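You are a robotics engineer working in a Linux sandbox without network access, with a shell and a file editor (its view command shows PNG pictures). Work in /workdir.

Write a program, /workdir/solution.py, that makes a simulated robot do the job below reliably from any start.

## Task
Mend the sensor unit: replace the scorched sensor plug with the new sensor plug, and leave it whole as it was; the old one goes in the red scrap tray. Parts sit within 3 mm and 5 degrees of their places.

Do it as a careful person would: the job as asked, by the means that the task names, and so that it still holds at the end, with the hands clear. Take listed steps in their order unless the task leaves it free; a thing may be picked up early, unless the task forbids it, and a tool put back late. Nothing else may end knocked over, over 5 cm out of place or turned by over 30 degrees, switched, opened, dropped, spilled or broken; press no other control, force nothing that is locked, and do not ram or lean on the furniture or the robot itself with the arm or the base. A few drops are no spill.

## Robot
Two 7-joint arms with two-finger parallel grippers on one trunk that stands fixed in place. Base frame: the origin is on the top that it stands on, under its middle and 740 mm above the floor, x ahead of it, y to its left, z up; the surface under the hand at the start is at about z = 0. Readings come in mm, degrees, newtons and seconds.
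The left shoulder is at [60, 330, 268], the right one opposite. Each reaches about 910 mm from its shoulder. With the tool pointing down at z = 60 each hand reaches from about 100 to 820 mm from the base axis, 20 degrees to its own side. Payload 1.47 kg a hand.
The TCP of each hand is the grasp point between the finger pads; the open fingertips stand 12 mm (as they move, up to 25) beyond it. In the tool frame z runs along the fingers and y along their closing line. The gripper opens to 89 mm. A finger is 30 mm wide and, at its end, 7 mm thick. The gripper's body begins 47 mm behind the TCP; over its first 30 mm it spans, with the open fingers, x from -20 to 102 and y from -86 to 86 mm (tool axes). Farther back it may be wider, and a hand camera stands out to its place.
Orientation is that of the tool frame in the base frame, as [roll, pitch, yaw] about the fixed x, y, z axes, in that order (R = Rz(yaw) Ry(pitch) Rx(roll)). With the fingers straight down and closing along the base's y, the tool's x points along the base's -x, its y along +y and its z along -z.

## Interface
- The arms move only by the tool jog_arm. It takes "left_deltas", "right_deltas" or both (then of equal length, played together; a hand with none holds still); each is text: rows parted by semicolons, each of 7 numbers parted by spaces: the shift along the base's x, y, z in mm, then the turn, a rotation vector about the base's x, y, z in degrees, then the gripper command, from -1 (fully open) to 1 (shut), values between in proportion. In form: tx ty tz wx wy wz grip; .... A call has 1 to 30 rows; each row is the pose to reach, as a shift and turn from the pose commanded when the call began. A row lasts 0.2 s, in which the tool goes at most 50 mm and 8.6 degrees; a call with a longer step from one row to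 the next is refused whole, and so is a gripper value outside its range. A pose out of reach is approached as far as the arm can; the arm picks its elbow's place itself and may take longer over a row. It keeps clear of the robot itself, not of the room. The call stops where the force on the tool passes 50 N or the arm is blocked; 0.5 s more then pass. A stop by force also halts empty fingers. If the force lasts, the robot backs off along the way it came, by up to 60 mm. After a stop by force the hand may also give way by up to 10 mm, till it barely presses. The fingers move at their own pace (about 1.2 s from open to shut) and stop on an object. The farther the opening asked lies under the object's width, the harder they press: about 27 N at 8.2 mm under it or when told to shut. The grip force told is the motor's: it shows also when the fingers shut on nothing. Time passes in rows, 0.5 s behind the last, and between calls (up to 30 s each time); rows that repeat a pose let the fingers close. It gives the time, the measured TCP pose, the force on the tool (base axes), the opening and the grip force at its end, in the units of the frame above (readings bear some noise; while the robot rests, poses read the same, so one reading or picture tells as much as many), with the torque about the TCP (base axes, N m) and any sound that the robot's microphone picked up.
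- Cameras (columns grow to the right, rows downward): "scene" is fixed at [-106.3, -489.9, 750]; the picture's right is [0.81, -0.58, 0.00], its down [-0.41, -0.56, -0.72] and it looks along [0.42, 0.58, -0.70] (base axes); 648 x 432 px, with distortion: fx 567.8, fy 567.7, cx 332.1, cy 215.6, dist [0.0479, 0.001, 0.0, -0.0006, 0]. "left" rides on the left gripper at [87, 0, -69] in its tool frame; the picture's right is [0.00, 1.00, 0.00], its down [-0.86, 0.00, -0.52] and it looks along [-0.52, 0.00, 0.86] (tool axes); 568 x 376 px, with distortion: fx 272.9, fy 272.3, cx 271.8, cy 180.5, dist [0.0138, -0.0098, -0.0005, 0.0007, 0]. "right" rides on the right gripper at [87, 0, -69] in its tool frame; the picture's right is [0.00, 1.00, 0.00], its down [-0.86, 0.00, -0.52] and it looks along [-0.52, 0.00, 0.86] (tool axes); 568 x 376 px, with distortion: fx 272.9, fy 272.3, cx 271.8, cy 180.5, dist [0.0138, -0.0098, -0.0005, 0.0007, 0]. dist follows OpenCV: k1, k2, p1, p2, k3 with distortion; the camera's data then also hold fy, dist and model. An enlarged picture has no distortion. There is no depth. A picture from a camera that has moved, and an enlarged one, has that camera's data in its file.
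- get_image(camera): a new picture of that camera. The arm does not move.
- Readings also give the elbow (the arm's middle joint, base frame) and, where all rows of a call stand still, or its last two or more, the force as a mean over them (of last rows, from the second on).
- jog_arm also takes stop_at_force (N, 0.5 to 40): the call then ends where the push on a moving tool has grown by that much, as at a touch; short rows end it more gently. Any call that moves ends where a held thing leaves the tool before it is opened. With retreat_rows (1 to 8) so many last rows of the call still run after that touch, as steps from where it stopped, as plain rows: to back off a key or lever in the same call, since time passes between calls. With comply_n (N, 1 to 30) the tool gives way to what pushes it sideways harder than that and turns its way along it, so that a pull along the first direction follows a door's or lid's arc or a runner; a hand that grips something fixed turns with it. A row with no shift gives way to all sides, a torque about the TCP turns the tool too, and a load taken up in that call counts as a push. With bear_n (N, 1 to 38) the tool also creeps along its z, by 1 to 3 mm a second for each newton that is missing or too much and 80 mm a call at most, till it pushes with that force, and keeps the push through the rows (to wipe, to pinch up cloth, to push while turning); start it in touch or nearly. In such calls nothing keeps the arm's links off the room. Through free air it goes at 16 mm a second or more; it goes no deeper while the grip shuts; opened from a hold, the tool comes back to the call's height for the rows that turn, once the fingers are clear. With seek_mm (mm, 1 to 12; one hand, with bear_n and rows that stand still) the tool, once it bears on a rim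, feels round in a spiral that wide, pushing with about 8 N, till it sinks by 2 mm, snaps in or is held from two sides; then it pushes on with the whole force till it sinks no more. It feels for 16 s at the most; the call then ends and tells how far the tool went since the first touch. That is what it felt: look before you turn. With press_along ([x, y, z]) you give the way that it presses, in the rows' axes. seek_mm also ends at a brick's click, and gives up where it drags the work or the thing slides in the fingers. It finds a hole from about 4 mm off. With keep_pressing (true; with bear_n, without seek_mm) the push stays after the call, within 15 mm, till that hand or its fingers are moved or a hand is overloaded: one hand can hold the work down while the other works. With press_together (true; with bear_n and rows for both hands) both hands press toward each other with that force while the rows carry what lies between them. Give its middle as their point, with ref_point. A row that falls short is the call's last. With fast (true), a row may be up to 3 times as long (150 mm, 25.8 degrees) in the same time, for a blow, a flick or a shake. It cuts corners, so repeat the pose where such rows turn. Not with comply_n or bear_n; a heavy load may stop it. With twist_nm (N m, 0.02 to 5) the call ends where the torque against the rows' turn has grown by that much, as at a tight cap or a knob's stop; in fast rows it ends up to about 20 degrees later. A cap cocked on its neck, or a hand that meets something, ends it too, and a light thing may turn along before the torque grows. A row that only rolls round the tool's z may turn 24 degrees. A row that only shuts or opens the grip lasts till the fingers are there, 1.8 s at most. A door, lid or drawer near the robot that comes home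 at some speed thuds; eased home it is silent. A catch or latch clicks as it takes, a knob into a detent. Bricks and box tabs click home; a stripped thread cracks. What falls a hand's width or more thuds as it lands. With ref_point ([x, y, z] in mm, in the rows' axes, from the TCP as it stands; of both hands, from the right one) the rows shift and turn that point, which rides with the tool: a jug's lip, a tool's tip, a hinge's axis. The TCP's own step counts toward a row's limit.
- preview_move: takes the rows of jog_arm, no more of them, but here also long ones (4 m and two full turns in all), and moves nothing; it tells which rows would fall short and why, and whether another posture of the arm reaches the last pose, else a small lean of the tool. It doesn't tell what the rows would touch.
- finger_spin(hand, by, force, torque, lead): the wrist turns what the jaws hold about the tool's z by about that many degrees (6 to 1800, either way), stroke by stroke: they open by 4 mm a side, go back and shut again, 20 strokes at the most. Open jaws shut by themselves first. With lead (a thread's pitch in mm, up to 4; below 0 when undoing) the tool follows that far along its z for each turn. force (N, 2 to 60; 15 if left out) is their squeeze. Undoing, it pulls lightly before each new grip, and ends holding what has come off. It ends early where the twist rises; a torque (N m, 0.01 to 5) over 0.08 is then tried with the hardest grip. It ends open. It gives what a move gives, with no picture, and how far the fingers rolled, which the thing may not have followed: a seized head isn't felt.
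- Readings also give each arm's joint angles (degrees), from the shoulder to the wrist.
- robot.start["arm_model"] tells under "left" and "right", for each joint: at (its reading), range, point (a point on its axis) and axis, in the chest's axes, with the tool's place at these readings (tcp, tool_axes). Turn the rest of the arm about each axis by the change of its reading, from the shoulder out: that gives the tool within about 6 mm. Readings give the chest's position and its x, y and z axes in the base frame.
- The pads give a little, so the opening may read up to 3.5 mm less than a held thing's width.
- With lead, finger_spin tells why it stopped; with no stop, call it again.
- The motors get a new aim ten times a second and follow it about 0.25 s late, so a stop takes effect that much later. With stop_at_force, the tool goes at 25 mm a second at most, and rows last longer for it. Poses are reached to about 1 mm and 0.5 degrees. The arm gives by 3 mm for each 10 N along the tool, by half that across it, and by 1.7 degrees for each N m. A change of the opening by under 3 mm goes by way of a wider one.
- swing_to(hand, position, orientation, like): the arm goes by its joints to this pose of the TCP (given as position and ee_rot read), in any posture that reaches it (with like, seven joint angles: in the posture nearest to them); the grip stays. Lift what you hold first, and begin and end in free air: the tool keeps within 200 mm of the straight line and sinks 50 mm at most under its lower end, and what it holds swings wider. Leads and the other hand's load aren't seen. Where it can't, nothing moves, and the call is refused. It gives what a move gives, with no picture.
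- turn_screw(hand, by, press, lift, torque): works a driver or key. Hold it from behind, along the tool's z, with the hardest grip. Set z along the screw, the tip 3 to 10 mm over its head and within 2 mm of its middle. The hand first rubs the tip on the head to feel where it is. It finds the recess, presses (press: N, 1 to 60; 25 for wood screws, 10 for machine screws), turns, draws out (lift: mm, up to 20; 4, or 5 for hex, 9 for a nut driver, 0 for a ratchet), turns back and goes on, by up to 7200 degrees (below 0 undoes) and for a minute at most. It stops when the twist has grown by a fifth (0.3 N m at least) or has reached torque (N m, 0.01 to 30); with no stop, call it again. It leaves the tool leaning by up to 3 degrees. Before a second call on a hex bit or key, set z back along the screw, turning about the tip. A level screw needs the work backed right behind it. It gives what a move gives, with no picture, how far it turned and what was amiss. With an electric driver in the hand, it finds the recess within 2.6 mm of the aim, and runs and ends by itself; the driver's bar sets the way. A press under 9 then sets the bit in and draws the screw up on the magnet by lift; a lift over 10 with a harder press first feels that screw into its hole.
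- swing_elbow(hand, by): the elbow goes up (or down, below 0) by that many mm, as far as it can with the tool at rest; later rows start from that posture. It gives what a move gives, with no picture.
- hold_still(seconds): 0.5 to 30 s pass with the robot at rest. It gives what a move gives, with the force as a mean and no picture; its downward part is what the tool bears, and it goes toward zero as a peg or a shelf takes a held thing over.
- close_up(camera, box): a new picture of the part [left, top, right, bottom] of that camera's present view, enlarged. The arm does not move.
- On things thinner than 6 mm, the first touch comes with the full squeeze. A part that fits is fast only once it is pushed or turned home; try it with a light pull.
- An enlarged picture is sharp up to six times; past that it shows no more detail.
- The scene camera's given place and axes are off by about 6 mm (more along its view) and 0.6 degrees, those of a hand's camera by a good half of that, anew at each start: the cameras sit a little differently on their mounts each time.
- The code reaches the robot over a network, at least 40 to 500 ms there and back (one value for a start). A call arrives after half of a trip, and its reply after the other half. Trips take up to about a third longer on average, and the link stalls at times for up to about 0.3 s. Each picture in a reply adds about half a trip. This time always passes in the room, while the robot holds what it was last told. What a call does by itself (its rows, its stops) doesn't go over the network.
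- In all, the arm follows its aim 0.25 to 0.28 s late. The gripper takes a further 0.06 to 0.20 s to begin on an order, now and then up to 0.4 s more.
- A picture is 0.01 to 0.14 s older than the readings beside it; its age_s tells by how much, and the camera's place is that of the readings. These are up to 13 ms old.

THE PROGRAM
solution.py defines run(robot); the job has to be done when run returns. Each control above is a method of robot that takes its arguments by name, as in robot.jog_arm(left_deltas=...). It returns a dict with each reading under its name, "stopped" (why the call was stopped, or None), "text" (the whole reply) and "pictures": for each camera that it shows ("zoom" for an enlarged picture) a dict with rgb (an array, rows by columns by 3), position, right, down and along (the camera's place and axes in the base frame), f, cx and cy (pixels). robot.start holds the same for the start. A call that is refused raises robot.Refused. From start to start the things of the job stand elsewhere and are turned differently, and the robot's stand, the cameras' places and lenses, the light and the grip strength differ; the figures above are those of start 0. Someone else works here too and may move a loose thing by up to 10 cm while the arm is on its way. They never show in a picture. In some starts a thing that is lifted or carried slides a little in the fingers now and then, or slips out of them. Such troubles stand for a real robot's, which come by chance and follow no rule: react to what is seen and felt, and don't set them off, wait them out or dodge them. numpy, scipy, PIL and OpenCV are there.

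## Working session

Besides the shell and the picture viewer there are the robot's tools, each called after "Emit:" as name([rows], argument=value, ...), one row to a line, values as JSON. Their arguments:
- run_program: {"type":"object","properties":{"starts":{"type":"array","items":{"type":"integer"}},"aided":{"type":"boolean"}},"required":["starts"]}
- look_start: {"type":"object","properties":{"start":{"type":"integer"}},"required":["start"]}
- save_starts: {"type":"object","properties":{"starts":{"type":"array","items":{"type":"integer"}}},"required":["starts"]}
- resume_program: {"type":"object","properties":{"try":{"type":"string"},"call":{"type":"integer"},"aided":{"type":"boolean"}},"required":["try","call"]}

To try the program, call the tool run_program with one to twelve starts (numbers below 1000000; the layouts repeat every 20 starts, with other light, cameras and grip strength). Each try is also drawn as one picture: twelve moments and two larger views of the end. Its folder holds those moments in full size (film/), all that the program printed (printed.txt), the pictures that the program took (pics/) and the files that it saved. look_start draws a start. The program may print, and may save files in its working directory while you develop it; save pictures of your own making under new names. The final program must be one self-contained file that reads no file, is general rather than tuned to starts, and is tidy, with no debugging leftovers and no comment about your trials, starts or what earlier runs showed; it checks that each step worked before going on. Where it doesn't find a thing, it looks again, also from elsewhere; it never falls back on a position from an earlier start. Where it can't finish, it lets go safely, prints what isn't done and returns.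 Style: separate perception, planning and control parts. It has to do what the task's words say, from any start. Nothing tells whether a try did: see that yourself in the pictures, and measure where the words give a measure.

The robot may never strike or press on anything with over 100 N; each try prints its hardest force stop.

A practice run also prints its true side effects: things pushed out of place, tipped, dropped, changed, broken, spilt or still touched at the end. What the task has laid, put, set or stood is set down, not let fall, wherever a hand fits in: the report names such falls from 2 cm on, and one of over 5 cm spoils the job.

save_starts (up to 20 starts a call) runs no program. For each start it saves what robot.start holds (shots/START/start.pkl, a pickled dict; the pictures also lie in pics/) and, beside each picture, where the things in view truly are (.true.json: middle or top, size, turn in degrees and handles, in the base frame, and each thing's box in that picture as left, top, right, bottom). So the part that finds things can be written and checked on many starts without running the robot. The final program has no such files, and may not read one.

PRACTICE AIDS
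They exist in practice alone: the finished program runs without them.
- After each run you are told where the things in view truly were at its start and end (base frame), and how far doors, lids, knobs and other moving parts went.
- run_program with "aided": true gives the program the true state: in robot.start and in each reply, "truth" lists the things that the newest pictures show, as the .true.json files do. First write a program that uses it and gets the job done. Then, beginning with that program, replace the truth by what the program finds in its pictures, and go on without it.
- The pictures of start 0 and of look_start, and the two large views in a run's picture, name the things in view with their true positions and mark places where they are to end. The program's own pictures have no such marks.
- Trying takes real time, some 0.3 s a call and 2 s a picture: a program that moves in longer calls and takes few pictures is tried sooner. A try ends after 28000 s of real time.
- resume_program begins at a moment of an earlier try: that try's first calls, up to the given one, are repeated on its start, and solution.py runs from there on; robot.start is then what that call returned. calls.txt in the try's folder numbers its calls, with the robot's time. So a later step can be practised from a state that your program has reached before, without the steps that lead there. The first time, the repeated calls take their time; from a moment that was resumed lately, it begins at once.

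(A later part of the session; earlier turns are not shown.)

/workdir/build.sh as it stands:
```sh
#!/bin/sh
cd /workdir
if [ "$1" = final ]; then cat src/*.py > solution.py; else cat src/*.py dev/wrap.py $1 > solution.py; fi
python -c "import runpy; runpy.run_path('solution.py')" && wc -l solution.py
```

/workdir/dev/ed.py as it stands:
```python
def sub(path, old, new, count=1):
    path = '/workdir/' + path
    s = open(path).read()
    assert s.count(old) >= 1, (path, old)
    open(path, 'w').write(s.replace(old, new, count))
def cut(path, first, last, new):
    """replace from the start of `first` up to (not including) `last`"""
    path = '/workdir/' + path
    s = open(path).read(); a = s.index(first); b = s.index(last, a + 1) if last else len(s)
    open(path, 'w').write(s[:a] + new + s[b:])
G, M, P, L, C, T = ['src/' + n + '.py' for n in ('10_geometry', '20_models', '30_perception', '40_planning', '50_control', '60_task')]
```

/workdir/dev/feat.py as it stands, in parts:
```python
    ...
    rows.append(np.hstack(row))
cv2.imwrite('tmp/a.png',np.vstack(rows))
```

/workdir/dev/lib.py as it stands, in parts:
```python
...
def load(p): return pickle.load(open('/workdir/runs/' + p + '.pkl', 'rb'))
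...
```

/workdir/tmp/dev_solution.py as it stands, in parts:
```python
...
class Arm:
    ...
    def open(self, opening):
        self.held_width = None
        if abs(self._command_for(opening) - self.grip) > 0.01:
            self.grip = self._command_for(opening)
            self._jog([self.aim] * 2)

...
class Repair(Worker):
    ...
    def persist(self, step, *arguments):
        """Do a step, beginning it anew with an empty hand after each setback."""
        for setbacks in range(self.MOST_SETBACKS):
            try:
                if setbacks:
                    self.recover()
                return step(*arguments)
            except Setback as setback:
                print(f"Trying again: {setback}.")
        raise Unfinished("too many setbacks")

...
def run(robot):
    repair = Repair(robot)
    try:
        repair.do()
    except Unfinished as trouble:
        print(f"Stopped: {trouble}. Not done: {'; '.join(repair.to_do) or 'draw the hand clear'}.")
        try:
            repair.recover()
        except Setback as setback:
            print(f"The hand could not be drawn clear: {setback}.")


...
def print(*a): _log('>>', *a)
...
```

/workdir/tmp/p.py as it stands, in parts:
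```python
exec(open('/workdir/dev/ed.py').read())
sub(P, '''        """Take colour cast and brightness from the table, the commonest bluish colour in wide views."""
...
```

```bash
cd /workdir; for r in 015_start1 025_start100; do echo == $r; grep -A7 -B2 "slipped" runs/$r/log.txt | cut -c1-200 | head -12; done; grep -l "scorched" runs/04[1-3]_*/printed.txt | head -0; for d in runs/04[1-3]_*; do echo "$d: $(cat $d/printed.txt | sed 's/Trying again: //; s/Done: //' | tr '\n' '|' | cut -c1-260)"; done | grep slip
```

```text
== 015_start1
 130.6 #76    jog_arm {'stop_at_force': 25.0} [304.9, 9.5, 83.6] w 24.2 F [0.2, 0.1, 0.7] ['heard: pop']
 134.1 #78    jog_arm {} [311.9, -165.2, 101.3] w 0.0 F [-0.2, -0.4, 0.4] ['stopped in row 12 (left hand): the held thing left the tool; the commanded pose is now the']
 134.1 #78 >> Trying again: the part slipped in the fingers.
 148.0 #90 locate scorched None [ 312. -165.   10.] 2.6s 7
 164.2 #102 locate scorched [336.8 -90.1   6.5] hd -127.5 lean 90.0 | err [-0.2 -0.1 -0.5] yaw -0 tilt 90 [0.87, 0.88] 2.4s 8
 164.2 #103 standing scrap tr [ 316.9 -202.7   15. ] hd 0.7 lean 0.0 | err [  1.9 -12.7   0. ] yaw 1 tilt 0 [0.84] 9
 181.6 #109 still True 0.88 10
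 186.2 #111 shut 24.2 24.0 [338.1 -86.   30.9] hd -128 tilt 0
 194.6 #117 standing scrap tr [ 313.  -186.8   15. ] hd 1.1 lean 0.0 | err [-2.   3.2  0. ] yaw 1 tilt 0 [0.85] 11
 198.9 #121 standing scrap tr [ 314.5 -189.4   15. ] hd -177.2 lean 0.0 | err [-0.5  0.6  0. ] yaw -177 tilt 0 [0.86] 12
== 025_start100
 136.7 #86    jog_arm {'stop_at_force': 25.0} [204.5, -40.5, 82.9] w 24.0 F [0.0, -0.1, -0.1] ['heard: pop']
 140.0 #88    jog_arm {} [210.8, -201.2, 101.0] w 0.0 F [-0.7, -0.5, -0.8] ['stopped in row 12 (left hand): the held thing left the tool; the commanded pose is now the']
 140.0 #88 >> Trying again: the part slipped in the fingers.
 159.7 #107 locate scorched [ 232.8 -141.5    7.2] hd -32.6 lean 102.9 [0.9, 0.95] 3.3s 8
 159.7 #108 standing scrap tr [ 218.  -255.2   15. ] hd 179.9 lean 0.0 [0.69] 9
 167.1 #112 standing scrap tr [ 218.1 -243.3   15. ] hd 178.9 lean 0.0 [0.95] 10
 175.6 #117 still True 0.91 11
 180.4 #119 shut 24.2 23.9 [ 230.1 -141.7   29.8] hd -32 tilt 6
 186.7 #124 standing scrap tr [ 210.4 -236.8   15. ] hd -179.5 lean 0.0 [0.8] 12
 192.1 #128 standing scrap tr [ 218.2 -242.6   15. ] hd -0.0 lean 0.0 [0.97] 13
runs/041_start200: take the cover off.|put the scorched plug in the scrap tray.|the part slipped in the fingers.|fit the new plug.|put the cover back.|
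runs/041_start201: take the cover off.|put the scorched plug in the scrap tray.|fit the new plug.|the cover is no longer where it was.|the part slipped in the fingers.|put the cover back.|
runs/041_start202: the part slipped in the fingers.|take the cover off.|put the scorched plug in the scrap tray.|fit the new plug.|put the cover back.|
runs/041_start204: take the cover off.|the part slipped in the fingers.|put the scorched plug in the scrap tray.|the part slipped in the fingers.|fit the new plug.|put the cover back.|
runs/041_start206: the part slipped in the fingers.|take the cover off.|put the scorched plug in the scrap tray.|the part slipped in the fingers.|fit the new plug.|the cover is no longer where it was.|put the cover back.|
runs/041_start208: take the cover off.|put the scorched plug in the scrap tray.|the part slipped in the fingers.|the part slipped in the fingers.|fit the new plug.|put the cover back.|
```

```bash
cd /workdir; sed -n '116,124p' runs/050_start1084/calls.txt; cat > solution.py <<'EOF'
def run(robot):
    print(robot.start["left_position"], robot.start["left_grip_width"])
    r = robot.jog_arm(left_deltas="0 0 0 0 0 0 0; 0 0 0 0 0 0 0")
    r = robot.jog_arm(left_deltas="0 0 30 0 0 0 0; 0 0 60 0 0 0 0; 0 0 90 0 0 0 0")
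    print(r["text"][:200])
EOF
```

```text
116 178.4 s jog_arm
117 180.3 s jog_arm
118 180.6 s preview_move
119 183.5 s jog_arm
120 184.6 s hold_still
121 184.8 s get_image
122 188.4 s jog_arm
123 192.2 s jog_arm
124 193.7 s jog_arm
```

Emit:
resume_program(try="050_start1084", call=121)

```text
start 1084: the program ran to its end; ended at 188 s after 2 calls; force stops 0; side effects: none; picture: runs/051_start1084/film.png
truly, at the start (base frame, mm): new sensor plug middle [220.0, 33.0, 19.0], turned 156.0 degrees; unit cover middle [305.0, 60.0, 58.0], turned -90.0 degrees; red scrap tray top [315.0, -140.0, 3.0], turned -90.0 degrees; red scrap tray middle [315.0, -140.0, 15.0], turned -90.0 degrees; sensor unit leaflet middle [557.0, 183.0, 133.0], turned -83.0 degrees; sensor board middle [367.0, -323.0, 17.0], turned -91.0 degrees; sensor board middle [283.0, -323.0, 17.0], turned -88.0 degrees; board rest middle [325.0, -360.0, 6.0], turned -90.0 degrees; sensor board middle [367.0, -397.0, 17.0], turned -87.0 degrees; sensor board middle [283.0, -397.0, 17.0], turned -93.0 degrees
truly, at the end (base frame, mm): new sensor plug middle [220.0, 33.0, 19.0], turned 156.0 degrees; unit cover middle [360.0, 220.0, 26.0], turned -60.0 degrees; scorched sensor plug middle [296.0, -165.0, 16.0], turned 163.0 degrees; red scrap tray top [315.0, -140.0, 3.0], turned -90.0 degrees; red scrap tray middle [315.0, -140.0, 15.0], turned -90.0 degrees; sensor board middle [283.0, -323.0, 17.0], turned -88.0 degrees; sensor board middle [367.0, -323.0, 17.0], turned -91.0 degrees; board rest middle [325.0, -360.0, 6.0], turned -90.0 degrees; sensor board middle [283.0, -397.0, 17.0], turned -93.0 degrees; sensor board middle [367.0, -397.0, 17.0], turned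 -87.0 degrees; board carrier middle [300.0, -620.0, 31.0], turned -90.0 degrees; clamp bar middle [420.0, -620.0, 17.0], turned -90.0 degrees; sensor unit leaflet middle [557.0, 183.0, 133.0], turned -83.0 degrees; bar rest middle [420.0, -620.0, 6.0], turned -90.0 degrees
[313.6, -138.9, 92.5] 24.2
t: 187.7
left_position: [314.0, -140.0, 182.4]
left_ee_rot: [179.9, 0.0, 158.4]
left_force: [0.9, 1.0, 1.0]
left_moment: [0.0, 0.0, -0.01]
left_grip_width: 43.8
left_grip_force: 0.1
left_joint angles:
```

```bash
cd /workdir; python - <<'EOF'
exec(open('/workdir/dev/ed.py').read())
sub(T,'''    except Unfinished as trouble:
        print(f"Stopped''','''    except Exception as trouble:    # whatever the cause, the hand must not be left holding or pressing anything
        print(f"Stopped''')
EOF
./build.sh final && python dev/unused.py; tail -12 solution.py; md5sum solution.py; cp solution.py dev/final_candidate_2.py; grep -nE "open\(['\"]|pickle|truth|start [0-9]|TODO|debug" solution.py
```

```text
1760 solution.py
def run
[]


def run(robot):
    repair = Repair(robot)
    try:
        repair.do()
    except Exception as trouble:    # whatever the cause, the hand must not be left holding or pressing anything
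        print(f"Stopped: {trouble}. Not done: {'; '.join(repair.to_do) or 'draw the hand clear'}.")
        try:
            repair.recover()
        except Setback as setback:
            print(f"The hand could not be drawn clear: {setback}.")
7c023eaa98ffea6a4db68d9c3e545fa4  solution.py
```

Emit:
run_program(starts=[300,301,302,303,304,305,306,307,308,309])

```text
start 300: the program ran to its end; ended at 327 s after 202 calls; force stops 0; side effects: none; picture: runs/052_start300/film.png
truly, at the start (base frame, mm): new sensor plug middle [350.0, 173.0, 19.0], turned -55.0 degrees; unit cover middle [205.0, -40.0, 58.0], turned -90.0 degrees; sensor unit leaflet middle [450.0, -81.0, 133.0], turned -96.0 degrees; red scrap tray middle [215.0, -240.0, 15.0], turned -90.0 degrees; sensor board middle [267.0, -423.0, 17.0], turned -91.0 degrees; sensor board middle [267.0, -497.0, 17.0], turned -87.0 degrees; board rest middle [225.0, -460.0, 6.0], turned -90.0 degrees
truly, at the end (base frame, mm): unit cover middle [205.0, -40.0, 58.0], turned -90.0 degrees; scorched sensor plug middle [214.0, -241.0, 23.0], turned -96.0 degrees; red scrap tray top [215.0, -240.0, 3.0], turned -90.0 degrees; sensor unit leaflet middle [450.0, -81.0, 133.0], turned -96.0 degrees; red scrap tray middle [215.0, -240.0, 15.0], turned -90.0 degrees; sensor board middle [267.0, -497.0, 17.0], turned -87.0 degrees; sensor board middle [183.0, -497.0, 17.0], turned -93.0 degrees; board carrier middle [200.0, -720.0, 31.0], turned -90.0 degrees; clamp bar middle [320.0, -720.0, 17.0], turned -90.0 degrees; bar rest middle [320.0, -720.0, 6.0], turned -90.0 degrees; board rest middle [225.0, -460.0, 6.0], turned -90.0 degrees; carrier leaflet middle [504.0, -720.0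, 133.0], turned -90.0 degrees; sensor board middle [267.0, -423.0, 17.0], turned -91.0 degrees; sensor board middle [183.0, -423.0, 17.0], turned -88.0 degrees
Done: take the cover off.
Done: put the scorched plug in the scrap tray.
Done: fit the new plug.
Done: put the cover back.

start 301: the program ran to its end; ended at 356 s after 212 calls; force stops 0; side effects: none; picture: runs/052_start301/film.png
truly, at the start (base frame, mm): new sensor plug middle [240.0, -95.0, 19.0], turned -105.0 degrees; unit cover middle [305.0, 10.0, 58.0], turned -90.0 degrees; red scrap tray top [315.0, -190.0, 3.0], turned -90.0 degrees; sensor unit leaflet middle [535.0, -90.0, 133.0], turned -91.0 degrees; sensor board middle [367.0, -373.0, 17.0], turned -91.0 degrees; red scrap tray middle [315.0, -190.0, 15.0], turned -90.0 degrees; sensor board middle [283.0, -373.0, 17.0], turned -88.0 degrees; board rest middle [325.0, -410.0, 6.0], turned -90.0 degrees; sensor board middle [367.0, -447.0, 17.0], turned -87.0 degrees; sensor board middle [283.0, -447.0, 17.0], turned -93.0 degrees
truly, at the end (base frame, mm): new sensor plug middle [304.0, 10.0, 59.0], turned -90.0 degrees; unit cover middle [305.0, 10.0, 58.0], turned -90.0 degrees; scorched sensor plug middle [314.0, -189.0, 23.0], turned -124.0 degrees; red scrap tray top [315.0, -190.0, 3.0], turned -90.0 degrees; sensor unit leaflet middle [535.0, -90.0, 133.0], turned -91.0 degrees; red scrap tray middle [315.0, -190.0, 15.0], turned -90.0 degrees; board carrier middle [300.0, -670.0, 31.0], turned -90.0 degrees; sensor board middle [283.0, -447.0, 17.0], turned -93.0 degrees; clamp bar middle [420.0, -670.0, 17.0], turned -90.0 degrees; sensor board middle [367.0, -447.0, 17.0], turned -87.0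 degrees; bar rest middle [420.0, -670.0, 6.0], turned -90.0 degrees; board rest middle [325.0, -410.0, 6.0], turned -90.0 degrees; sensor board middle [283.0, -373.0, 17.0], turned -88.0 degrees; sensor board middle [367.0, -373.0, 17.0], turned -91.0 degrees
Done: take the cover off.
Trying again: the part slipped in the fingers.
Done: put the scorched plug in the scrap tray.
Done: fit the new plug.
Done: put the cover back.

start 302: the program ran to its end; ended at 307 s after 175 calls; force stops 0; side effects: none; picture: runs/052_start302/film.png
truly, at the start (base frame, mm): new sensor plug middle [326.0, 189.0, 19.0], turned 38.0 degrees; unit cover middle [255.0, 10.0, 58.0], turned -90.0 degrees; red scrap tray top [265.0, -190.0, 3.0], turned -90.0 degrees; sensor unit leaflet middle [516.0, 17.0, 133.0], turned -88.0 degrees; red scrap tray middle [265.0, -190.0, 15.0], turned -90.0 degrees; sensor board middle [317.0, -373.0, 17.0], turned -91.0 degrees; sensor board middle [233.0, -373.0, 17.0], turned -88.0 degrees; sensor board middle [317.0, -447.0, 17.0], turned -87.0 degrees; board rest middle [275.0, -410.0, 6.0], turned -90.0 degrees; sensor board middle [233.0, -447.0, 17.0], turned -93.0 degrees
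truly, at the end (base frame, mm): unit cover middle [255.0, 10.0, 58.0], turned -90.0 degrees; scorched sensor plug middle [265.0, -187.0, 23.0], turned -99.0 degrees; red scrap tray top [265.0, -190.0, 3.0], turned -90.0 degrees; sensor unit leaflet middle [516.0, 17.0, 133.0], turned -88.0 degrees; red scrap tray middle [265.0, -190.0, 15.0], turned -90.0 degrees; board carrier middle [250.0, -670.0, 31.0], turned -90.0 degrees; clamp bar middle [370.0, -670.0, 17.0], turned -90.0 degrees; sensor board middle [233.0, -447.0, 17.0], turned -93.0 degrees; bar rest middle [370.0, -670.0, 6.0], turned -90.0 degrees; sensor board middle [317.0, -447.0, 17.0], turned -87.0 degrees; board rest middle [275.0, -410.0, 6.0], turned -90.0 degrees; carrier leaflet middle [554.0, -670.0, 133.0], turned -90.0 degrees; sensor board middle [233.0, -373.0, 17.0], turned -88.0 degrees; sensor board middle [317.0, -373.0, 17.0], turned -91.0 degrees
Done: take the cover off.
Done: put the scorched plug in the scrap tray.
Done: fit the new plug.
Done: put the cover back.

start 303: the program ran to its end; ended at 292 s after 176 calls; force stops 0; side effects: none; picture: runs/052_start303/film.png
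truly, at the start (base frame, mm): new sensor plug middle [214.0, 171.0, 19.0], turned -73.0 degrees; unit cover middle [205.0, -40.0, 58.0], turned -90.0 degrees; sensor unit leaflet middle [436.0, -56.0, 133.0], turned -91.0 degrees; sensor board middle [267.0, -423.0, 17.0], turned -91.0 degrees; red scrap tray middle [215.0, -240.0, 15.0], turned -90.0 degrees; sensor board middle [267.0, -497.0, 17.0], turned -87.0 degrees; board rest middle [225.0, -460.0, 6.0], turned -90.0 degrees
truly, at the end (base frame, mm): new sensor plug middle [204.0, -40.0, 59.0], turned -89.0 degrees; unit cover middle [205.0, -40.0, 58.0], turned -90.0 degrees; scorched sensor plug middle [207.0, -241.0, 23.0], turned -96.0 degrees; red scrap tray top [215.0, -240.0, 3.0], turned -90.0 degrees; sensor unit leaflet middle [436.0, -56.0, 133.0], turned -91.0 degrees; red scrap tray middle [215.0, -240.0, 15.0], turned -90.0 degrees; sensor board middle [267.0, -497.0, 17.0], turned -87.0 degrees; sensor board middle [183.0, -497.0, 17.0], turned -93.0 degrees; board carrier middle [200.0, -720.0, 31.0], turned -90.0 degrees; clamp bar middle [320.0, -720.0, 17.0], turned -90.0 degrees; bar rest middle [320.0, -720.0, 6.0], turned -90.0 degrees; board rest middle [225.0, -460.0, 6.0], turned -90.0 degrees; carrier leaflet middle [504.0, -720.0, 133.0], turned -90.0 degrees; sensor board middle [267.0, -423.0, 17.0], turned -91.0 degrees; sensor board middle [183.0, -423.0, 17.0], turned -88.0 degrees
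Done: take the cover off.
Done: put the scorched plug in the scrap tray.
Done: fit the new plug.
Done: put the cover back.

start 304: the program ran to its end; ended at 306 s after 179 calls; force stops 0; side effects: none; picture: runs/052_start304/film.png
truly, at the start (base frame, mm): new sensor plug middle [220.0, 33.0, 19.0], turned 156.0 degrees; unit cover middle [305.0, 60.0, 58.0], turned -90.0 degrees; red scrap tray top [315.0, -140.0, 3.0], turned -90.0 degrees; red scrap tray middle [315.0, -140.0, 15.0], turned -90.0 degrees; sensor unit leaflet middle [557.0, 183.0, 133.0], turned -83.0 degrees; sensor board middle [367.0, -323.0, 17.0], turned -91.0 degrees; sensor board middle [283.0, -323.0, 17.0], turned -88.0 degrees; board rest middle [325.0, -360.0, 6.0], turned -90.0 degrees; sensor board middle [367.0, -397.0, 17.0], turned -87.0 degrees; sensor board middle [283.0, -397.0, 17.0], turned -93.0 degrees
truly, at the end (base frame, mm): unit cover middle [305.0, 60.0, 58.0], turned -90.0 degrees; scorched sensor plug middle [314.0, -141.0, 23.0], turned -107.0 degrees; red scrap tray top [315.0, -140.0, 3.0], turned -90.0 degrees; sensor unit leaflet middle [557.0, 183.0, 133.0], turned -83.0 degrees; red scrap tray middle [315.0, -140.0, 15.0], turned -90.0 degrees; board carrier middle [300.0, -620.0, 31.0], turned -90.0 degrees; clamp bar middle [420.0, -620.0, 17.0], turned -90.0 degrees; bar rest middle [420.0, -620.0, 6.0], turned -90.0 degrees; sensor board middle [283.0, -397.0, 17.0], turned -93.0 degrees; sensor board middle [367.0, -397.0, 17.0], turned -87.0 degrees
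Done: take the cover off.
Done: put the scorched plug in the scrap tray.
Done: fit the new plug.
Done: put the cover back.

start 305: the program ran to its end; ended at 313 s after 206 calls; force stops 0; side effects: none; picture: runs/052_start305/film.png
truly, at the start (base frame, mm): new sensor plug middle [300.0, 125.0, 19.0], turned -125.0 degrees; unit cover middle [205.0, 10.0, 58.0], turned -90.0 degrees; red scrap tray top [215.0, -190.0, 3.0], turned -90.0 degrees; sensor unit leaflet middle [493.0, 48.0, 133.0], turned -98.0 degrees; red scrap tray middle [215.0, -190.0, 15.0], turned -90.0 degrees
truly, at the end (base frame, mm): new sensor plug middle [204.0, 10.0, 59.0], turned -90.0 degrees; unit cover middle [205.0, 10.0, 58.0], turned -90.0 degrees; scorched sensor plug middle [214.0, -193.0, 23.0], turned -100.0 degrees; red scrap tray top [215.0, -190.0, 3.0], turned -90.0 degrees; sensor unit leaflet middle [493.0, 48.0, 133.0], turned -98.0 degrees; red scrap tray middle [215.0, -190.0, 15.0], turned -90.0 degrees; clamp bar middle [320.0, -670.0, 17.0], turned -90.0 degrees; board carrier middle [200.0, -670.0, 31.0], turned -90.0 degrees; bar rest middle [320.0, -670.0, 6.0], turned -90.0 degrees; carrier leaflet middle [504.0, -670.0, 133.0], turned -90.0 degrees; sensor board middle [267.0, -447.0, 17.0], turned -87.0 degrees; sensor board middle [183.0, -447.0, 17.0], turned -93.0 degrees; board rest middle [225.0, -410.0, 6.0], turned -90.0 degrees; sensor board middle [267.0, -373.0, 17.0], turned -91.0 degrees; sensor board middle [183.0, -373.0, 17.0], turned -88.0 degrees
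Done: take the cover off.
Done: put the scorched plug in the scrap tray.
Done: fit the new plug.
Trying again: the part slipped in the fingers.
Done: put the cover back.

start 306: the program ran to its end; ended at 329 s after 206 calls; force stops 0; side effects: none; picture: runs/052_start306/film.png
truly, at the start (base frame, mm): new sensor plug middle [412.0, 32.0, 19.0], turned -119.0 degrees; unit cover middle [255.0, -40.0, 58.0], turned -90.0 degrees; red scrap tray top [265.0, -240.0, 3.0], turned -90.0 degrees; red scrap tray middle [265.0, -240.0, 15.0], turned -90.0 degrees; sensor board middle [317.0, -423.0, 17.0], turned -91.0 degrees; sensor board middle [233.0, -423.0, 17.0], turned -88.0 degrees; sensor unit leaflet middle [546.0, 51.0, 133.0], turned -89.0 degrees; board rest middle [275.0, -460.0, 6.0], turned -90.0 degrees; sensor board middle [317.0, -497.0, 17.0], turned -87.0 degrees; sensor board middle [233.0, -497.0, 17.0], turned -93.0 degrees
truly, at the end (base frame, mm): new sensor plug middle [254.0, -40.0, 59.0], turned -90.0 degrees; unit cover middle [255.0, -40.0, 58.0], turned -90.0 degrees; scorched sensor plug middle [260.0, -243.0, 23.0], turned -98.0 degrees; red scrap tray top [265.0, -240.0, 3.0], turned -90.0 degrees; sensor unit leaflet middle [546.0, 51.0, 133.0], turned -89.0 degrees; red scrap tray middle [265.0, -240.0, 15.0], turned -90.0 degrees; sensor board middle [233.0, -497.0, 17.0], turned -93.0 degrees; board carrier middle [250.0, -720.0, 31.0], turned -90.0 degrees; sensor board middle [317.0, -497.0, 17.0], turned -87.0 degrees; clamp bar middle [370.0, -720.0, 17.0], turned -90.0 degrees; board rest middle [275.0, -460.0, 6.0], turned -90.0 degrees; sensor board middle [233.0, -423.0, 17.0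], turned -88.0 degrees; sensor board middle [317.0, -423.0, 17.0], turned -91.0 degrees; bar rest middle [370.0, -720.0, 6.0], turned -90.0 degrees; carrier leaflet middle [554.0, -720.0, 133.0], turned -90.0 degrees
Done: take the cover off.
Done: put the scorched plug in the scrap tray.
Trying again: the part slipped in the fingers.
Done: fit the new plug.
Done: put the cover back.

start 307: the program ran to its end; ended at 308 s after 183 calls; force stops 0; side effects: none; picture: runs/052_start307/film.png
truly, at the start (base frame, mm): new sensor plug middle [251.0, 166.0, 19.0], turned -115.0 degrees; unit cover middle [205.0, 10.0, 58.0], turned -90.0 degrees; red scrap tray top [215.0, -190.0, 3.0], turned -90.0 degrees; sensor unit leaflet middle [437.0, 144.0, 133.0], turned -76.0 degrees; red scrap tray middle [215.0, -190.0, 15.0], turned -90.0 degrees; sensor board middle [267.0, -373.0, 17.0], turned -91.0 degrees; sensor board middle [183.0, -373.0, 17.0], turned -88.0 degrees
truly, at the end (base frame, mm): unit cover middle [205.0, 10.0, 58.0], turned -90.0 degrees; scorched sensor plug middle [212.0, -185.0, 23.0], turned -96.0 degrees; red scrap tray top [215.0, -190.0, 3.0], turned -90.0 degrees; sensor unit leaflet middle [437.0, 144.0, 133.0], turned -76.0 degrees; red scrap tray middle [215.0, -190.0, 15.0], turned -90.0 degrees; board carrier middle [200.0, -670.0, 31.0], turned -90.0 degrees; clamp bar middle [320.0, -670.0, 17.0], turned -90.0 degrees; bar rest middle [320.0, -670.0, 6.0], turned -90.0 degrees; carrier leaflet middle [504.0, -670.0, 133.0], turned -90.0 degrees; sensor board middle [267.0, -447.0, 17.0], turned -87.0 degrees; sensor board middle [183.0, -447.0, 17.0], turned -93.0 degrees; board rest middle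 [225.0, -410.0, 6.0], turned -90.0 degrees; sensor board middle [267.0, -373.0, 17.0], turned -91.0 degrees; sensor board middle [183.0, -373.0, 17.0], turned -88.0 degrees
Done: take the cover off.
Done: put the scorched plug in the scrap tray.
Done: fit the new plug.
Done: put the cover back.

start 308: the program ran to its end; ended at 301 s after 176 calls; force stops 0; side effects: none; picture: runs/052_start308/film.png
truly, at the start (base frame, mm): new sensor plug middle [190.0, 126.0, 19.0], turned -136.0 degrees; unit cover middle [255.0, 10.0, 58.0], turned -90.0 degrees; red scrap tray top [265.0, -190.0, 3.0], turned -90.0 degrees; sensor unit leaflet middle [544.0, -103.0, 133.0], turned -98.0 degrees; red scrap tray middle [265.0, -190.0, 15.0], turned -90.0 degrees; sensor board middle [317.0, -373.0, 17.0], turned -91.0 degrees; sensor board middle [233.0, -373.0, 17.0], turned -88.0 degrees; board rest middle [275.0, -410.0, 6.0], turned -90.0 degrees; sensor board middle [317.0, -447.0, 17.0], turned -87.0 degrees; sensor board middle [233.0, -447.0, 17.0], turned -93.0 degrees
truly, at the end (base frame, mm): unit cover middle [255.0, 10.0, 58.0], turned -90.0 degrees; scorched sensor plug middle [258.0, -190.0, 23.0], turned -100.0 degrees; red scrap tray top [265.0, -190.0, 3.0], turned -90.0 degrees; red scrap tray middle [265.0, -190.0, 15.0], turned -90.0 degrees; sensor unit leaflet middle [544.0, -103.0, 133.0], turned -98.0 degrees; board carrier middle [250.0, -670.0, 31.0], turned -90.0 degrees; clamp bar middle [370.0, -670.0, 17.0], turned -90.0 degrees; sensor board middle [233.0, -447.0, 17.0], turned -93.0 degrees; bar rest middle [370.0, -670.0, 6.0], turned -90.0 degrees; sensor board middle [317.0, -447.0, 17.0],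 turned -87.0 degrees; board rest middle [275.0, -410.0, 6.0], turned -90.0 degrees; carrier leaflet middle [554.0, -670.0, 133.0], turned -90.0 degrees; sensor board middle [233.0, -373.0, 17.0], turned -88.0 degrees; sensor board middle [317.0, -373.0, 17.0], turned -91.0 degrees
Done: take the cover off.
Done: put the scorched plug in the scrap tray.
Done: fit the new plug.
Done: put the cover back.

start 309: the program ran to its end; ended at 336 s after 200 calls; force stops 0; side effects: none; picture: runs/052_start309/film.png
truly, at the start (base frame, mm): new sensor plug middle [101.0, 17.0, 19.0], turned -44.0 degrees; unit cover middle [255.0, 10.0, 58.0], turned -90.0 degrees; red scrap tray top [372.0, 11.0, 3.0], turned 21.0 degrees; sensor unit leaflet middle [563.0, 73.0, 133.0], turned -92.0 degrees; red scrap tray middle [372.0, 11.0, 15.0], turned 21.0 degrees; sensor board middle [317.0, -373.0, 17.0], turned -91.0 degrees; sensor board middle [233.0, -373.0, 17.0], turned -88.0 degrees; board rest middle [275.0, -410.0, 6.0], turned -90.0 degrees
truly, at the end (base frame, mm): unit cover middle [255.0, 10.0, 58.0], turned -90.0 degrees; scorched sensor plug middle [369.0, 10.0, 23.0], turned -78.0 degrees; red scrap tray top [372.0, 11.0, 3.0], turned 21.0 degrees; red scrap tray middle [372.0, 11.0, 15.0], turned 21.0 degrees; sensor unit leaflet middle [563.0, 73.0, 133.0], turned -92.0 degrees; board carrier middle [250.0, -670.0, 31.0], turned -90.0 degrees; clamp bar middle [370.0, -670.0, 17.0], turned -90.0 degrees; sensor board middle [233.0, -447.0, 17.0], turned -93.0 degrees; bar rest middle [370.0, -670.0, 6.0], turned -90.0 degrees; sensor board middle [317.0, -447.0, 17.0], turned -87.0 degrees; board rest middle [275.0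, -410.0, 6.0], turned -90.0 degrees; carrier leaflet middle [554.0, -670.0, 133.0], turned -90.0 degrees; sensor board middle [233.0, -373.0, 17.0], turned -88.0 degrees; sensor board middle [317.0, -373.0, 17.0], turned -91.0 degrees
Done: take the cover off.
Done: put the scorched plug in the scrap tray.
Done: fit the new plug.
Done: put the cover back.
```

Emit:
run_program(starts=[310,311,312,313,314,315,316,317,318,319])

```text
start 310: the program ran to its end; ended at 260 s after 177 calls; force stops 0; side effects: none; picture: runs/053_start310/film.png
truly, at the start (base frame, mm): new sensor plug middle [263.0, 210.0, 19.0], turned 144.0 degrees; unit cover middle [255.0, 10.0, 58.0], turned -90.0 degrees; red scrap tray top [265.0, -190.0, 3.0], turned -90.0 degrees; sensor unit leaflet middle [515.0, -42.0, 133.0], turned -96.0 degrees; red scrap tray middle [265.0, -190.0, 15.0], turned -90.0 degrees; sensor board middle [317.0, -373.0, 17.0], turned -91.0 degrees; sensor board middle [233.0, -373.0, 17.0], turned -88.0 degrees; board rest middle [275.0, -410.0, 6.0], turned -90.0 degrees; sensor board middle [317.0, -447.0, 17.0], turned -87.0 degrees
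truly, at the end (base frame, mm): unit cover middle [255.0, 10.0, 58.0], turned -90.0 degrees; scorched sensor plug middle [264.0, -194.0, 23.0], turned -99.0 degrees; red scrap tray top [265.0, -190.0, 3.0], turned -90.0 degrees; sensor unit leaflet middle [515.0, -42.0, 133.0], turned -96.0 degrees; red scrap tray middle [265.0, -190.0, 15.0], turned -90.0 degrees; board carrier middle [250.0, -670.0, 31.0], turned -90.0 degrees; clamp bar middle [370.0, -670.0, 17.0], turned -90.0 degrees; sensor board middle [233.0, -447.0, 17.0], turned -93.0 degrees; bar rest middle [370.0, -670.0, 6.0], turned -90.0 degrees; sensor board middle [317.0, -447.0, 17.0], turned -87.0 degrees; board rest middle [275.0, -410.0, 6.0], turned -90.0 degrees; carrier leaflet middle [554.0, -670.0, 133.0], turned -90.0 degrees; sensor board middle [233.0, -373.0, 17.0], turned -88.0 degrees; sensor board middle [317.0, -373.0, 17.0], turned -91.0 degrees
Done: take the cover off.
Done: put the scorched plug in the scrap tray.
Done: fit the new plug.
Done: put the cover back.

start 311: the program ran to its end; ended at 323 s after 226 calls; force stops 0; side effects: none; picture: runs/053_start311/film.png
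truly, at the start (base frame, mm): new sensor plug middle [221.0, 137.0, 19.0], turned 123.0 degrees; unit cover middle [305.0, 60.0, 58.0], turned -90.0 degrees; red scrap tray top [315.0, -140.0, 3.0], turned -90.0 degrees; sensor unit leaflet middle [569.0, 150.0, 133.0], turned -91.0 degrees; red scrap tray middle [315.0, -140.0, 15.0], turned -90.0 degrees; sensor board middle [367.0, -323.0, 17.0], turned -91.0 degrees; sensor board middle [283.0, -323.0, 17.0], turned -88.0 degrees; board rest middle [325.0, -360.0, 6.0], turned -90.0 degrees; sensor board middle [367.0, -397.0, 17.0], turned -87.0 degrees
truly, at the end (base frame, mm): unit cover middle [305.0, 60.0, 58.0], turned -90.0 degrees; scorched sensor plug middle [315.0, -138.0, 23.0], turned -98.0 degrees; red scrap tray top [315.0, -140.0, 3.0], turned -90.0 degrees; sensor unit leaflet middle [569.0, 150.0, 133.0], turned -91.0 degrees; red scrap tray middle [315.0, -140.0, 15.0], turned -90.0 degrees; board carrier middle [300.0, -620.0, 31.0], turned -90.0 degrees; clamp bar middle [420.0, -620.0, 17.0], turned -90.0 degrees; bar rest middle [420.0, -620.0, 6.0], turned -90.0 degrees; sensor board middle [283.0, -397.0, 17.0], turned -93.0 degrees; sensor board middle [367.0, -397.0, 17.0], turned -87.0 degrees
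Done: take the cover off.
Done: put the scorched plug in the scrap tray.
Trying again: the part slipped in the fingers.
Done: fit the new plug.
Trying again: the cover is no longer where it was.
Done: put the cover back.

start 312: the program ran to its end; ended at 406 s after 260 calls; force stops 0; side effects: none; picture: runs/053_start312/film.png
truly, at the start (base frame, mm): new sensor plug middle [178.0, 5.0, 19.0], turned 79.0 degrees; unit cover middle [305.0, 10.0, 58.0], turned -90.0 degrees; red scrap tray top [315.0, -190.0, 3.0], turned -90.0 degrees; red scrap tray middle [315.0, -190.0, 15.0], turned -90.0 degrees; sensor unit leaflet middle [519.0, 90.0, 133.0], turned -83.0 degrees; sensor board middle [367.0, -373.0, 17.0], turned -91.0 degrees; sensor board middle [283.0, -373.0, 17.0], turned -88.0 degrees; board rest middle [325.0, -410.0, 6.0], turned -90.0 degrees; sensor board middle [367.0, -447.0, 17.0], turned -87.0 degrees; sensor board middle [283.0, -447.0, 17.0], turned -93.0 degrees
truly, at the end (base frame, mm): unit cover middle [305.0, 10.0, 58.0], turned -90.0 degrees; scorched sensor plug middle [316.0, -191.0, 23.0], turned -102.0 degrees; red scrap tray top [315.0, -190.0, 3.0], turned -90.0 degrees; sensor unit leaflet middle [519.0, 90.0, 133.0], turned -83.0 degrees; red scrap tray middle [315.0, -190.0, 15.0], turned -90.0 degrees; board carrier middle [300.0, -670.0, 31.0], turned -90.0 degrees; sensor board middle [283.0, -447.0, 17.0], turned -93.0 degrees; clamp bar middle [420.0, -670.0, 17.0], turned -90.0 degrees; sensor board middle [367.0, -447.0, 17.0], turned -87.0 degrees; bar rest middle [420.0, -670.0, 6.0], turned -90.0 degrees; board rest middle [325.0, -410.0, 6.0], turned -90.0 degrees;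 sensor board middle [283.0, -373.0, 17.0], turned -88.0 degrees; sensor board middle [367.0, -373.0, 17.0], turned -91.0 degrees
Done: take the cover off.
Done: put the scorched plug in the scrap tray.
Trying again: the part slipped in the fingers.
Trying again: the part slipped in the fingers.
Done: fit the new plug.
Done: put the cover back.

start 313: the program ran to its end; ended at 275 s after 177 calls; force stops 0; side effects: none; picture: runs/053_start313/film.png
truly, at the start (base frame, mm): new sensor plug middle [104.0, 83.0, 19.0], turned 147.0 degrees; unit cover middle [205.0, 10.0, 58.0], turned -90.0 degrees; red scrap tray top [215.0, -190.0, 3.0], turned -90.0 degrees; sensor unit leaflet middle [440.0, 88.0, 133.0], turned -90.0 degrees; sensor board middle [267.0, -373.0, 17.0], turned -91.0 degrees; red scrap tray middle [215.0, -190.0, 15.0], turned -90.0 degrees; sensor board middle [267.0, -447.0, 17.0], turned -87.0 degrees; board rest middle [225.0, -410.0, 6.0], turned -90.0 degrees
truly, at the end (base frame, mm): unit cover middle [205.0, 10.0, 58.0], turned -90.0 degrees; scorched sensor plug middle [213.0, -188.0, 23.0], turned -97.0 degrees; red scrap tray top [215.0, -190.0, 3.0], turned -90.0 degrees; sensor unit leaflet middle [440.0, 88.0, 133.0], turned -90.0 degrees; red scrap tray middle [215.0, -190.0, 15.0], turned -90.0 degrees; clamp bar middle [320.0, -670.0, 17.0], turned -90.0 degrees; board carrier middle [200.0, -670.0, 31.0], turned -90.0 degrees; bar rest middle [320.0, -670.0, 6.0], turned -90.0 degrees; carrier leaflet middle [504.0, -670.0, 133.0], turned -90.0 degrees; sensor board middle [267.0, -447.0, 17.0], turned -87.0 degrees; sensor board middle [183.0, -447.0, 17.0], turned -93.0 degrees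; board rest middle [225.0, -410.0, 6.0], turned -90.0 degrees; sensor board middle [267.0, -373.0, 17.0], turned -91.0 degrees; sensor board middle [183.0, -373.0, 17.0], turned -88.0 degrees
Done: take the cover off.
Done: put the scorched plug in the scrap tray.
Done: fit the new plug.
Done: put the cover back.

start 314: the program ran to its end; ended at 284 s after 205 calls; force stops 0; side effects: none; picture: runs/053_start314/film.png
truly, at the start (base frame, mm): new sensor plug middle [242.0, 161.0, 19.0], turned -52.0 degrees; unit cover middle [255.0, 10.0, 58.0], turned -90.0 degrees; sensor unit leaflet middle [534.0, 22.0, 133.0], turned -95.0 degrees; red scrap tray middle [265.0, -190.0, 15.0], turned -90.0 degrees; sensor board middle [317.0, -373.0, 17.0], turned -91.0 degrees; board rest middle [275.0, -410.0, 6.0], turned -90.0 degrees; sensor board middle [317.0, -447.0, 17.0], turned -87.0 degrees
truly, at the end (base frame, mm): unit cover middle [255.0, 10.0, 58.0], turned -90.0 degrees; scorched sensor plug middle [266.0, -196.0, 23.0], turned -100.0 degrees; red scrap tray top [265.0, -190.0, 3.0], turned -90.0 degrees; sensor unit leaflet middle [534.0, 22.0, 133.0], turned -95.0 degrees; red scrap tray middle [265.0, -190.0, 15.0], turned -90.0 degrees; board carrier middle [250.0, -670.0, 31.0], turned -90.0 degrees; clamp bar middle [370.0, -670.0, 17.0], turned -90.0 degrees; sensor board middle [233.0, -447.0, 17.0], turned -93.0 degrees; bar rest middle [370.0, -670.0, 6.0], turned -90.0 degrees; sensor board middle [317.0, -447.0, 17.0], turned -87.0 degrees; board rest middle [275.0, -410.0, 6.0], turned -90.0 degrees; carrier leaflet middle [554.0, -670.0, 133.0], turned -90.0 degrees; sensor board middle [233.0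, -373.0, 17.0], turned -88.0 degrees; sensor board middle [317.0, -373.0, 17.0], turned -91.0 degrees
Done: take the cover off.
Done: put the scorched plug in the scrap tray.
Done: fit the new plug.
Trying again: the part slipped in the fingers.
Done: put the cover back.

start 315: the program ran to its end; ended at 255 s after 175 calls; force stops 0; side effects: none; picture: runs/053_start315/film.png
truly, at the start (base frame, mm): new sensor plug middle [276.0, 188.0, 19.0], turned -142.0 degrees; unit cover middle [305.0, 10.0, 58.0], turned -90.0 degrees; red scrap tray top [315.0, -190.0, 3.0], turned -90.0 degrees; sensor unit leaflet middle [538.0, -73.0, 133.0], turned -82.0 degrees; red scrap tray middle [315.0, -190.0, 15.0], turned -90.0 degrees; sensor board middle [367.0, -373.0, 17.0], turned -91.0 degrees; sensor board middle [283.0, -373.0, 17.0], turned -88.0 degrees; board rest middle [325.0, -410.0, 6.0], turned -90.0 degrees; sensor board middle [367.0, -447.0, 17.0], turned -87.0 degrees; sensor board middle [283.0, -447.0, 17.0], turned -93.0 degrees
truly, at the end (base frame, mm): unit cover middle [305.0, 10.0, 58.0], turned -90.0 degrees; scorched sensor plug middle [311.0, -188.0, 23.0], turned -102.0 degrees; red scrap tray top [315.0, -190.0, 3.0], turned -90.0 degrees; sensor unit leaflet middle [538.0, -73.0, 133.0], turned -82.0 degrees; red scrap tray middle [315.0, -190.0, 15.0], turned -90.0 degrees; board carrier middle [300.0, -670.0, 31.0], turned -90.0 degrees; sensor board middle [283.0, -447.0, 17.0], turned -93.0 degrees; clamp bar middle [420.0, -670.0, 17.0], turned -90.0 degrees; sensor board middle [367.0, -447.0, 17.0], turned -87.0 degrees; bar rest middle [420.0, -670.0, 6.0], turned -90.0 degrees; board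 rest middle [325.0, -410.0, 6.0], turned -90.0 degrees; sensor board middle [283.0, -373.0, 17.0], turned -88.0 degrees; sensor board middle [367.0, -373.0, 17.0], turned -91.0 degrees
Done: take the cover off.
Done: put the scorched plug in the scrap tray.
Done: fit the new plug.
Done: put the cover back.

start 316: the program ran to its end; ended at 328 s after 203 calls; force stops 0; side effects: none; picture: runs/053_start316/film.png
truly, at the start (base frame, mm): unit cover middle [205.0, -40.0, 58.0], turned -90.0 degrees; red scrap tray top [215.0, -240.0, 3.0], turned -90.0 degrees; sensor unit leaflet middle [420.0, -115.0, 133.0], turned -82.0 degrees; red scrap tray middle [215.0, -240.0, 15.0], turned -90.0 degrees; sensor board middle [267.0, -423.0, 17.0], turned -91.0 degrees; sensor board middle [183.0, -423.0, 17.0], turned -88.0 degrees; sensor board middle [267.0, -497.0, 17.0], turned -87.0 degrees; board rest middle [225.0, -460.0, 6.0], turned -90.0 degrees
truly, at the end (base frame, mm): new sensor plug middle [204.0, -40.0, 59.0], turned -90.0 degrees; unit cover middle [205.0, -40.0, 58.0], turned -90.0 degrees; scorched sensor plug middle [215.0, -237.0, 23.0], turned -98.0 degrees; red scrap tray top [215.0, -240.0, 3.0], turned -90.0 degrees; sensor unit leaflet middle [420.0, -115.0, 133.0], turned -82.0 degrees; red scrap tray middle [215.0, -240.0, 15.0], turned -90.0 degrees; sensor board middle [267.0, -497.0, 17.0], turned -87.0 degrees; sensor board middle [183.0, -497.0, 17.0], turned -93.0 degrees; board carrier middle [200.0, -720.0, 31.0], turned -90.0 degrees; clamp bar middle [320.0, -720.0, 17.0], turned -90.0 degrees; bar rest middle [320.0, -720.0, 6.0], turned -90.0 degrees; board rest middle [225.0, -460.0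, 6.0], turned -90.0 degrees; carrier leaflet middle [504.0, -720.0, 133.0], turned -90.0 degrees; sensor board middle [267.0, -423.0, 17.0], turned -91.0 degrees; sensor board middle [183.0, -423.0, 17.0], turned -88.0 degrees
Trying again: the part slipped in the fingers.
Done: take the cover off.
Done: put the scorched plug in the scrap tray.
Done: fit the new plug.
Trying again: the cover is no longer where it was.
Done: put the cover back.

start 317: the program ran to its end; ended at 330 s after 199 calls; force stops 0; side effects: none; picture: runs/053_start317/film.png
truly, at the start (base frame, mm): new sensor plug middle [132.0, 18.0, 19.0], turned -93.0 degrees; unit cover middle [255.0, 60.0, 58.0], turned -90.0 degrees; red scrap tray top [265.0, -140.0, 3.0], turned -90.0 degrees; sensor unit leaflet middle [468.0, 156.0, 133.0], turned -92.0 degrees; red scrap tray middle [265.0, -140.0, 15.0], turned -90.0 degrees; sensor board middle [317.0, -323.0, 17.0], turned -91.0 degrees; sensor board middle [233.0, -323.0, 17.0], turned -88.0 degrees; board rest middle [275.0, -360.0, 6.0], turned -90.0 degrees; sensor board middle [317.0, -397.0, 17.0], turned -87.0 degrees; sensor board middle [233.0, -397.0, 17.0], turned -93.0 degrees
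truly, at the end (base frame, mm): unit cover middle [255.0, 60.0, 58.0], turned -90.0 degrees; scorched sensor plug middle [264.0, -139.0, 23.0], turned -104.0 degrees; red scrap tray top [265.0, -140.0, 3.0], turned -90.0 degrees; sensor unit leaflet middle [468.0, 156.0, 133.0], turned -92.0 degrees; red scrap tray middle [265.0, -140.0, 15.0], turned -90.0 degrees; board carrier middle [250.0, -620.0, 31.0], turned -90.0 degrees; clamp bar middle [370.0, -620.0, 17.0], turned -90.0 degrees; bar rest middle [370.0, -620.0, 6.0], turned -90.0 degrees; sensor board middle [233.0, -397.0, 17.0], turned -93.0 degrees; carrier leaflet middle [554.0, -620.0, 133.0], turned -90.0 degrees; sensor board middle [317.0, -397.0, 17.0], turned -87.0 degrees; board rest middle [275.0, -360.0, 6.0], turned -90.0 degrees
Done: take the cover off.
Done: put the scorched plug in the scrap tray.
Done: fit the new plug.
Done: put the cover back.

start 318: the program ran to its end; ended at 265 s after 177 calls; force stops 0; side effects: none; picture: runs/053_start318/film.png
truly, at the start (base frame, mm): new sensor plug middle [409.0, -73.0, 19.0], turned 128.0 degrees; unit cover middle [305.0, -40.0, 58.0], turned -90.0 degrees; red scrap tray top [315.0, -240.0, 3.0], turned -90.0 degrees; sensor unit leaflet middle [580.0, -13.0, 133.0], turned -101.0 degrees; red scrap tray middle [315.0, -240.0, 15.0], turned -90.0 degrees; sensor board middle [367.0, -423.0, 17.0], turned -91.0 degrees; sensor board middle [283.0, -423.0, 17.0], turned -88.0 degrees; board rest middle [325.0, -460.0, 6.0], turned -90.0 degrees; sensor board middle [367.0, -497.0, 17.0], turned -87.0 degrees; sensor board middle [283.0, -497.0, 17.0], turned -93.0 degrees
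truly, at the end (base frame, mm): new sensor plug middle [304.0, -40.0, 59.0], turned -90.0 degrees; unit cover middle [305.0, -40.0, 58.0], turned -90.0 degrees; scorched sensor plug middle [311.0, -241.0, 23.0], turned -94.0 degrees; red scrap tray top [315.0, -240.0, 3.0], turned -90.0 degrees; sensor unit leaflet middle [580.0, -13.0, 133.0], turned -101.0 degrees; red scrap tray middle [315.0, -240.0, 15.0], turned -90.0 degrees; sensor board middle [283.0, -497.0, 17.0], turned -93.0 degrees; board carrier middle [300.0, -720.0, 31.0], turned -90.0 degrees; sensor board middle [367.0, -497.0, 17.0], turned -87.0 degrees; sensor board middle [283.0, -423.0, 17.0], turned -88.0 degrees; board rest middle [325.0, -460.0, 6.0], turned -90.0 degrees; clamp bar middle [420.0, -720.0, 17.0], turned -90.0 degrees; sensor board middle [367.0, -423.0, 17.0], turned -91.0 degrees; bar rest middle [420.0, -720.0, 6.0], turned -90.0 degrees
Done: take the cover off.
Done: put the scorched plug in the scrap tray.
Done: fit the new plug.
Done: put the cover back.

start 319: the program ran to its end; ended at 281 s after 180 calls; force stops 0; side effects: none; picture: runs/053_start319/film.png
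truly, at the start (base frame, mm): new sensor plug middle [293.0, 200.0, 19.0], turned 152.0 degrees; unit cover middle [305.0, -40.0, 58.0], turned -90.0 degrees; red scrap tray top [315.0, -240.0, 3.0], turned -90.0 degrees; sensor unit leaflet middle [569.0, -103.0, 133.0], turned -88.0 degrees; red scrap tray middle [315.0, -240.0, 15.0], turned -90.0 degrees; sensor board middle [367.0, -423.0, 17.0], turned -91.0 degrees; sensor board middle [283.0, -423.0, 17.0], turned -88.0 degrees; board rest middle [325.0, -460.0, 6.0], turned -90.0 degrees; sensor board middle [367.0, -497.0, 17.0], turned -87.0 degrees; sensor board middle [283.0, -497.0, 17.0], turned -93.0 degrees
truly, at the end (base frame, mm): unit cover middle [305.0, -40.0, 58.0], turned -90.0 degrees; scorched sensor plug middle [315.0, -237.0, 23.0], turned -98.0 degrees; red scrap tray top [315.0, -240.0, 3.0], turned -90.0 degrees; sensor unit leaflet middle [569.0, -103.0, 133.0], turned -88.0 degrees; red scrap tray middle [315.0, -240.0, 15.0], turned -90.0 degrees; sensor board middle [283.0, -497.0, 17.0], turned -93.0 degrees; board carrier middle [300.0, -720.0, 31.0], turned -90.0 degrees; sensor board middle [367.0, -497.0, 17.0], turned -87.0 degrees; sensor board middle [283.0, -423.0, 17.0], turned -88.0 degrees; board rest middle [325.0, -460.0, 6.0], turned -90.0 degrees; clamp bar middle [420.0, -720.0, 17.0], turned -90.0 degrees; sensor board middle [367.0, -423.0, 17.0], turned -91.0 degrees; bar rest middle [420.0, -720.0, 6.0], turned -90.0 degrees
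Done: take the cover off.
Done: put the scorched plug in the scrap tray.
Done: fit the new plug.
Done: put the cover back.
```

```bash
cd /workdir; cat > dev/t25.py <<'EOF'
import glob, json, os, cv2, numpy as np
units={0:(205,-40),1:(305,10),2:(255,10),3:(205,-40),4:(305,60),5:(205,10),6:(255,-40),7:(205,10),8:(255,10),9:(255,10),10:(255,10),11:(305,60),12:(305,10),13:(205,10),14:(255,10),15:(305,10),16:(205,-40),17:(255,60),18:(305,-40),19:(305,-40)}
tiles=[]
for d in sorted(glob.glob('runs/05[23]_start3*')):
    s=int(d.split('start')[1]); u=units[s%20]; plug=None
    zs=sorted(glob.glob(d+'/pics/*_zoom.json'))
    def crop(f,z,r):
        p=json.load(open(f)); im=cv2.imread(f[:-5]+'.png'); v=np.array([*u,z])-p['position']
        dep=v@p['along']; c=np.array([v@p['right'],v@p['down']])/dep*p['f']+(p['cx'],p['cy'])
        if not(10<c[0]<im.shape[1]-10 and 10<c[1]<im.shape[0]-10): return None,None
        h=int(r*p['f']/dep); return cv2.resize(cv2.getRectSubPix(im,(2*h,2*h),tuple(map(float,c))),(160,160),interpolation=cv2.INTER_AREA), im[int(c[1])-4:int(c[1])+4,int(c[0])-4:int(c[0])+4].reshape(-1,3).mean(0)
    for f in zs:
        t,col=crop(f,48,36)
        if t is not None and col[0]>1.35*col[2]: plug=t
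    cov=crop(zs[-1],55,62)[0]
    if plug is None: plug=np.zeros((160,160,3),np.uint8)
    t=np.hstack([plug,cov]); cv2.putText(t,str(s),(3,16),0,0.55,(0,0,255),2); tiles.append(t)
cv2.imwrite('tmp/a.png',np.vstack([np.hstack(tiles[i:i+4]) for i in range(0,20,4)]))
EOF
python dev/t25.py; md5sum solution.py runs/053_start319/solution.py runs/052_start300/solution.py
```

```text
7c023eaa98ffea6a4db68d9c3e545fa4  solution.py
7c023eaa98ffea6a4db68d9c3e545fa4  runs/053_start319/solution.py
7c023eaa98ffea6a4db68d9c3e545fa4  runs/052_start300/solution.py
```

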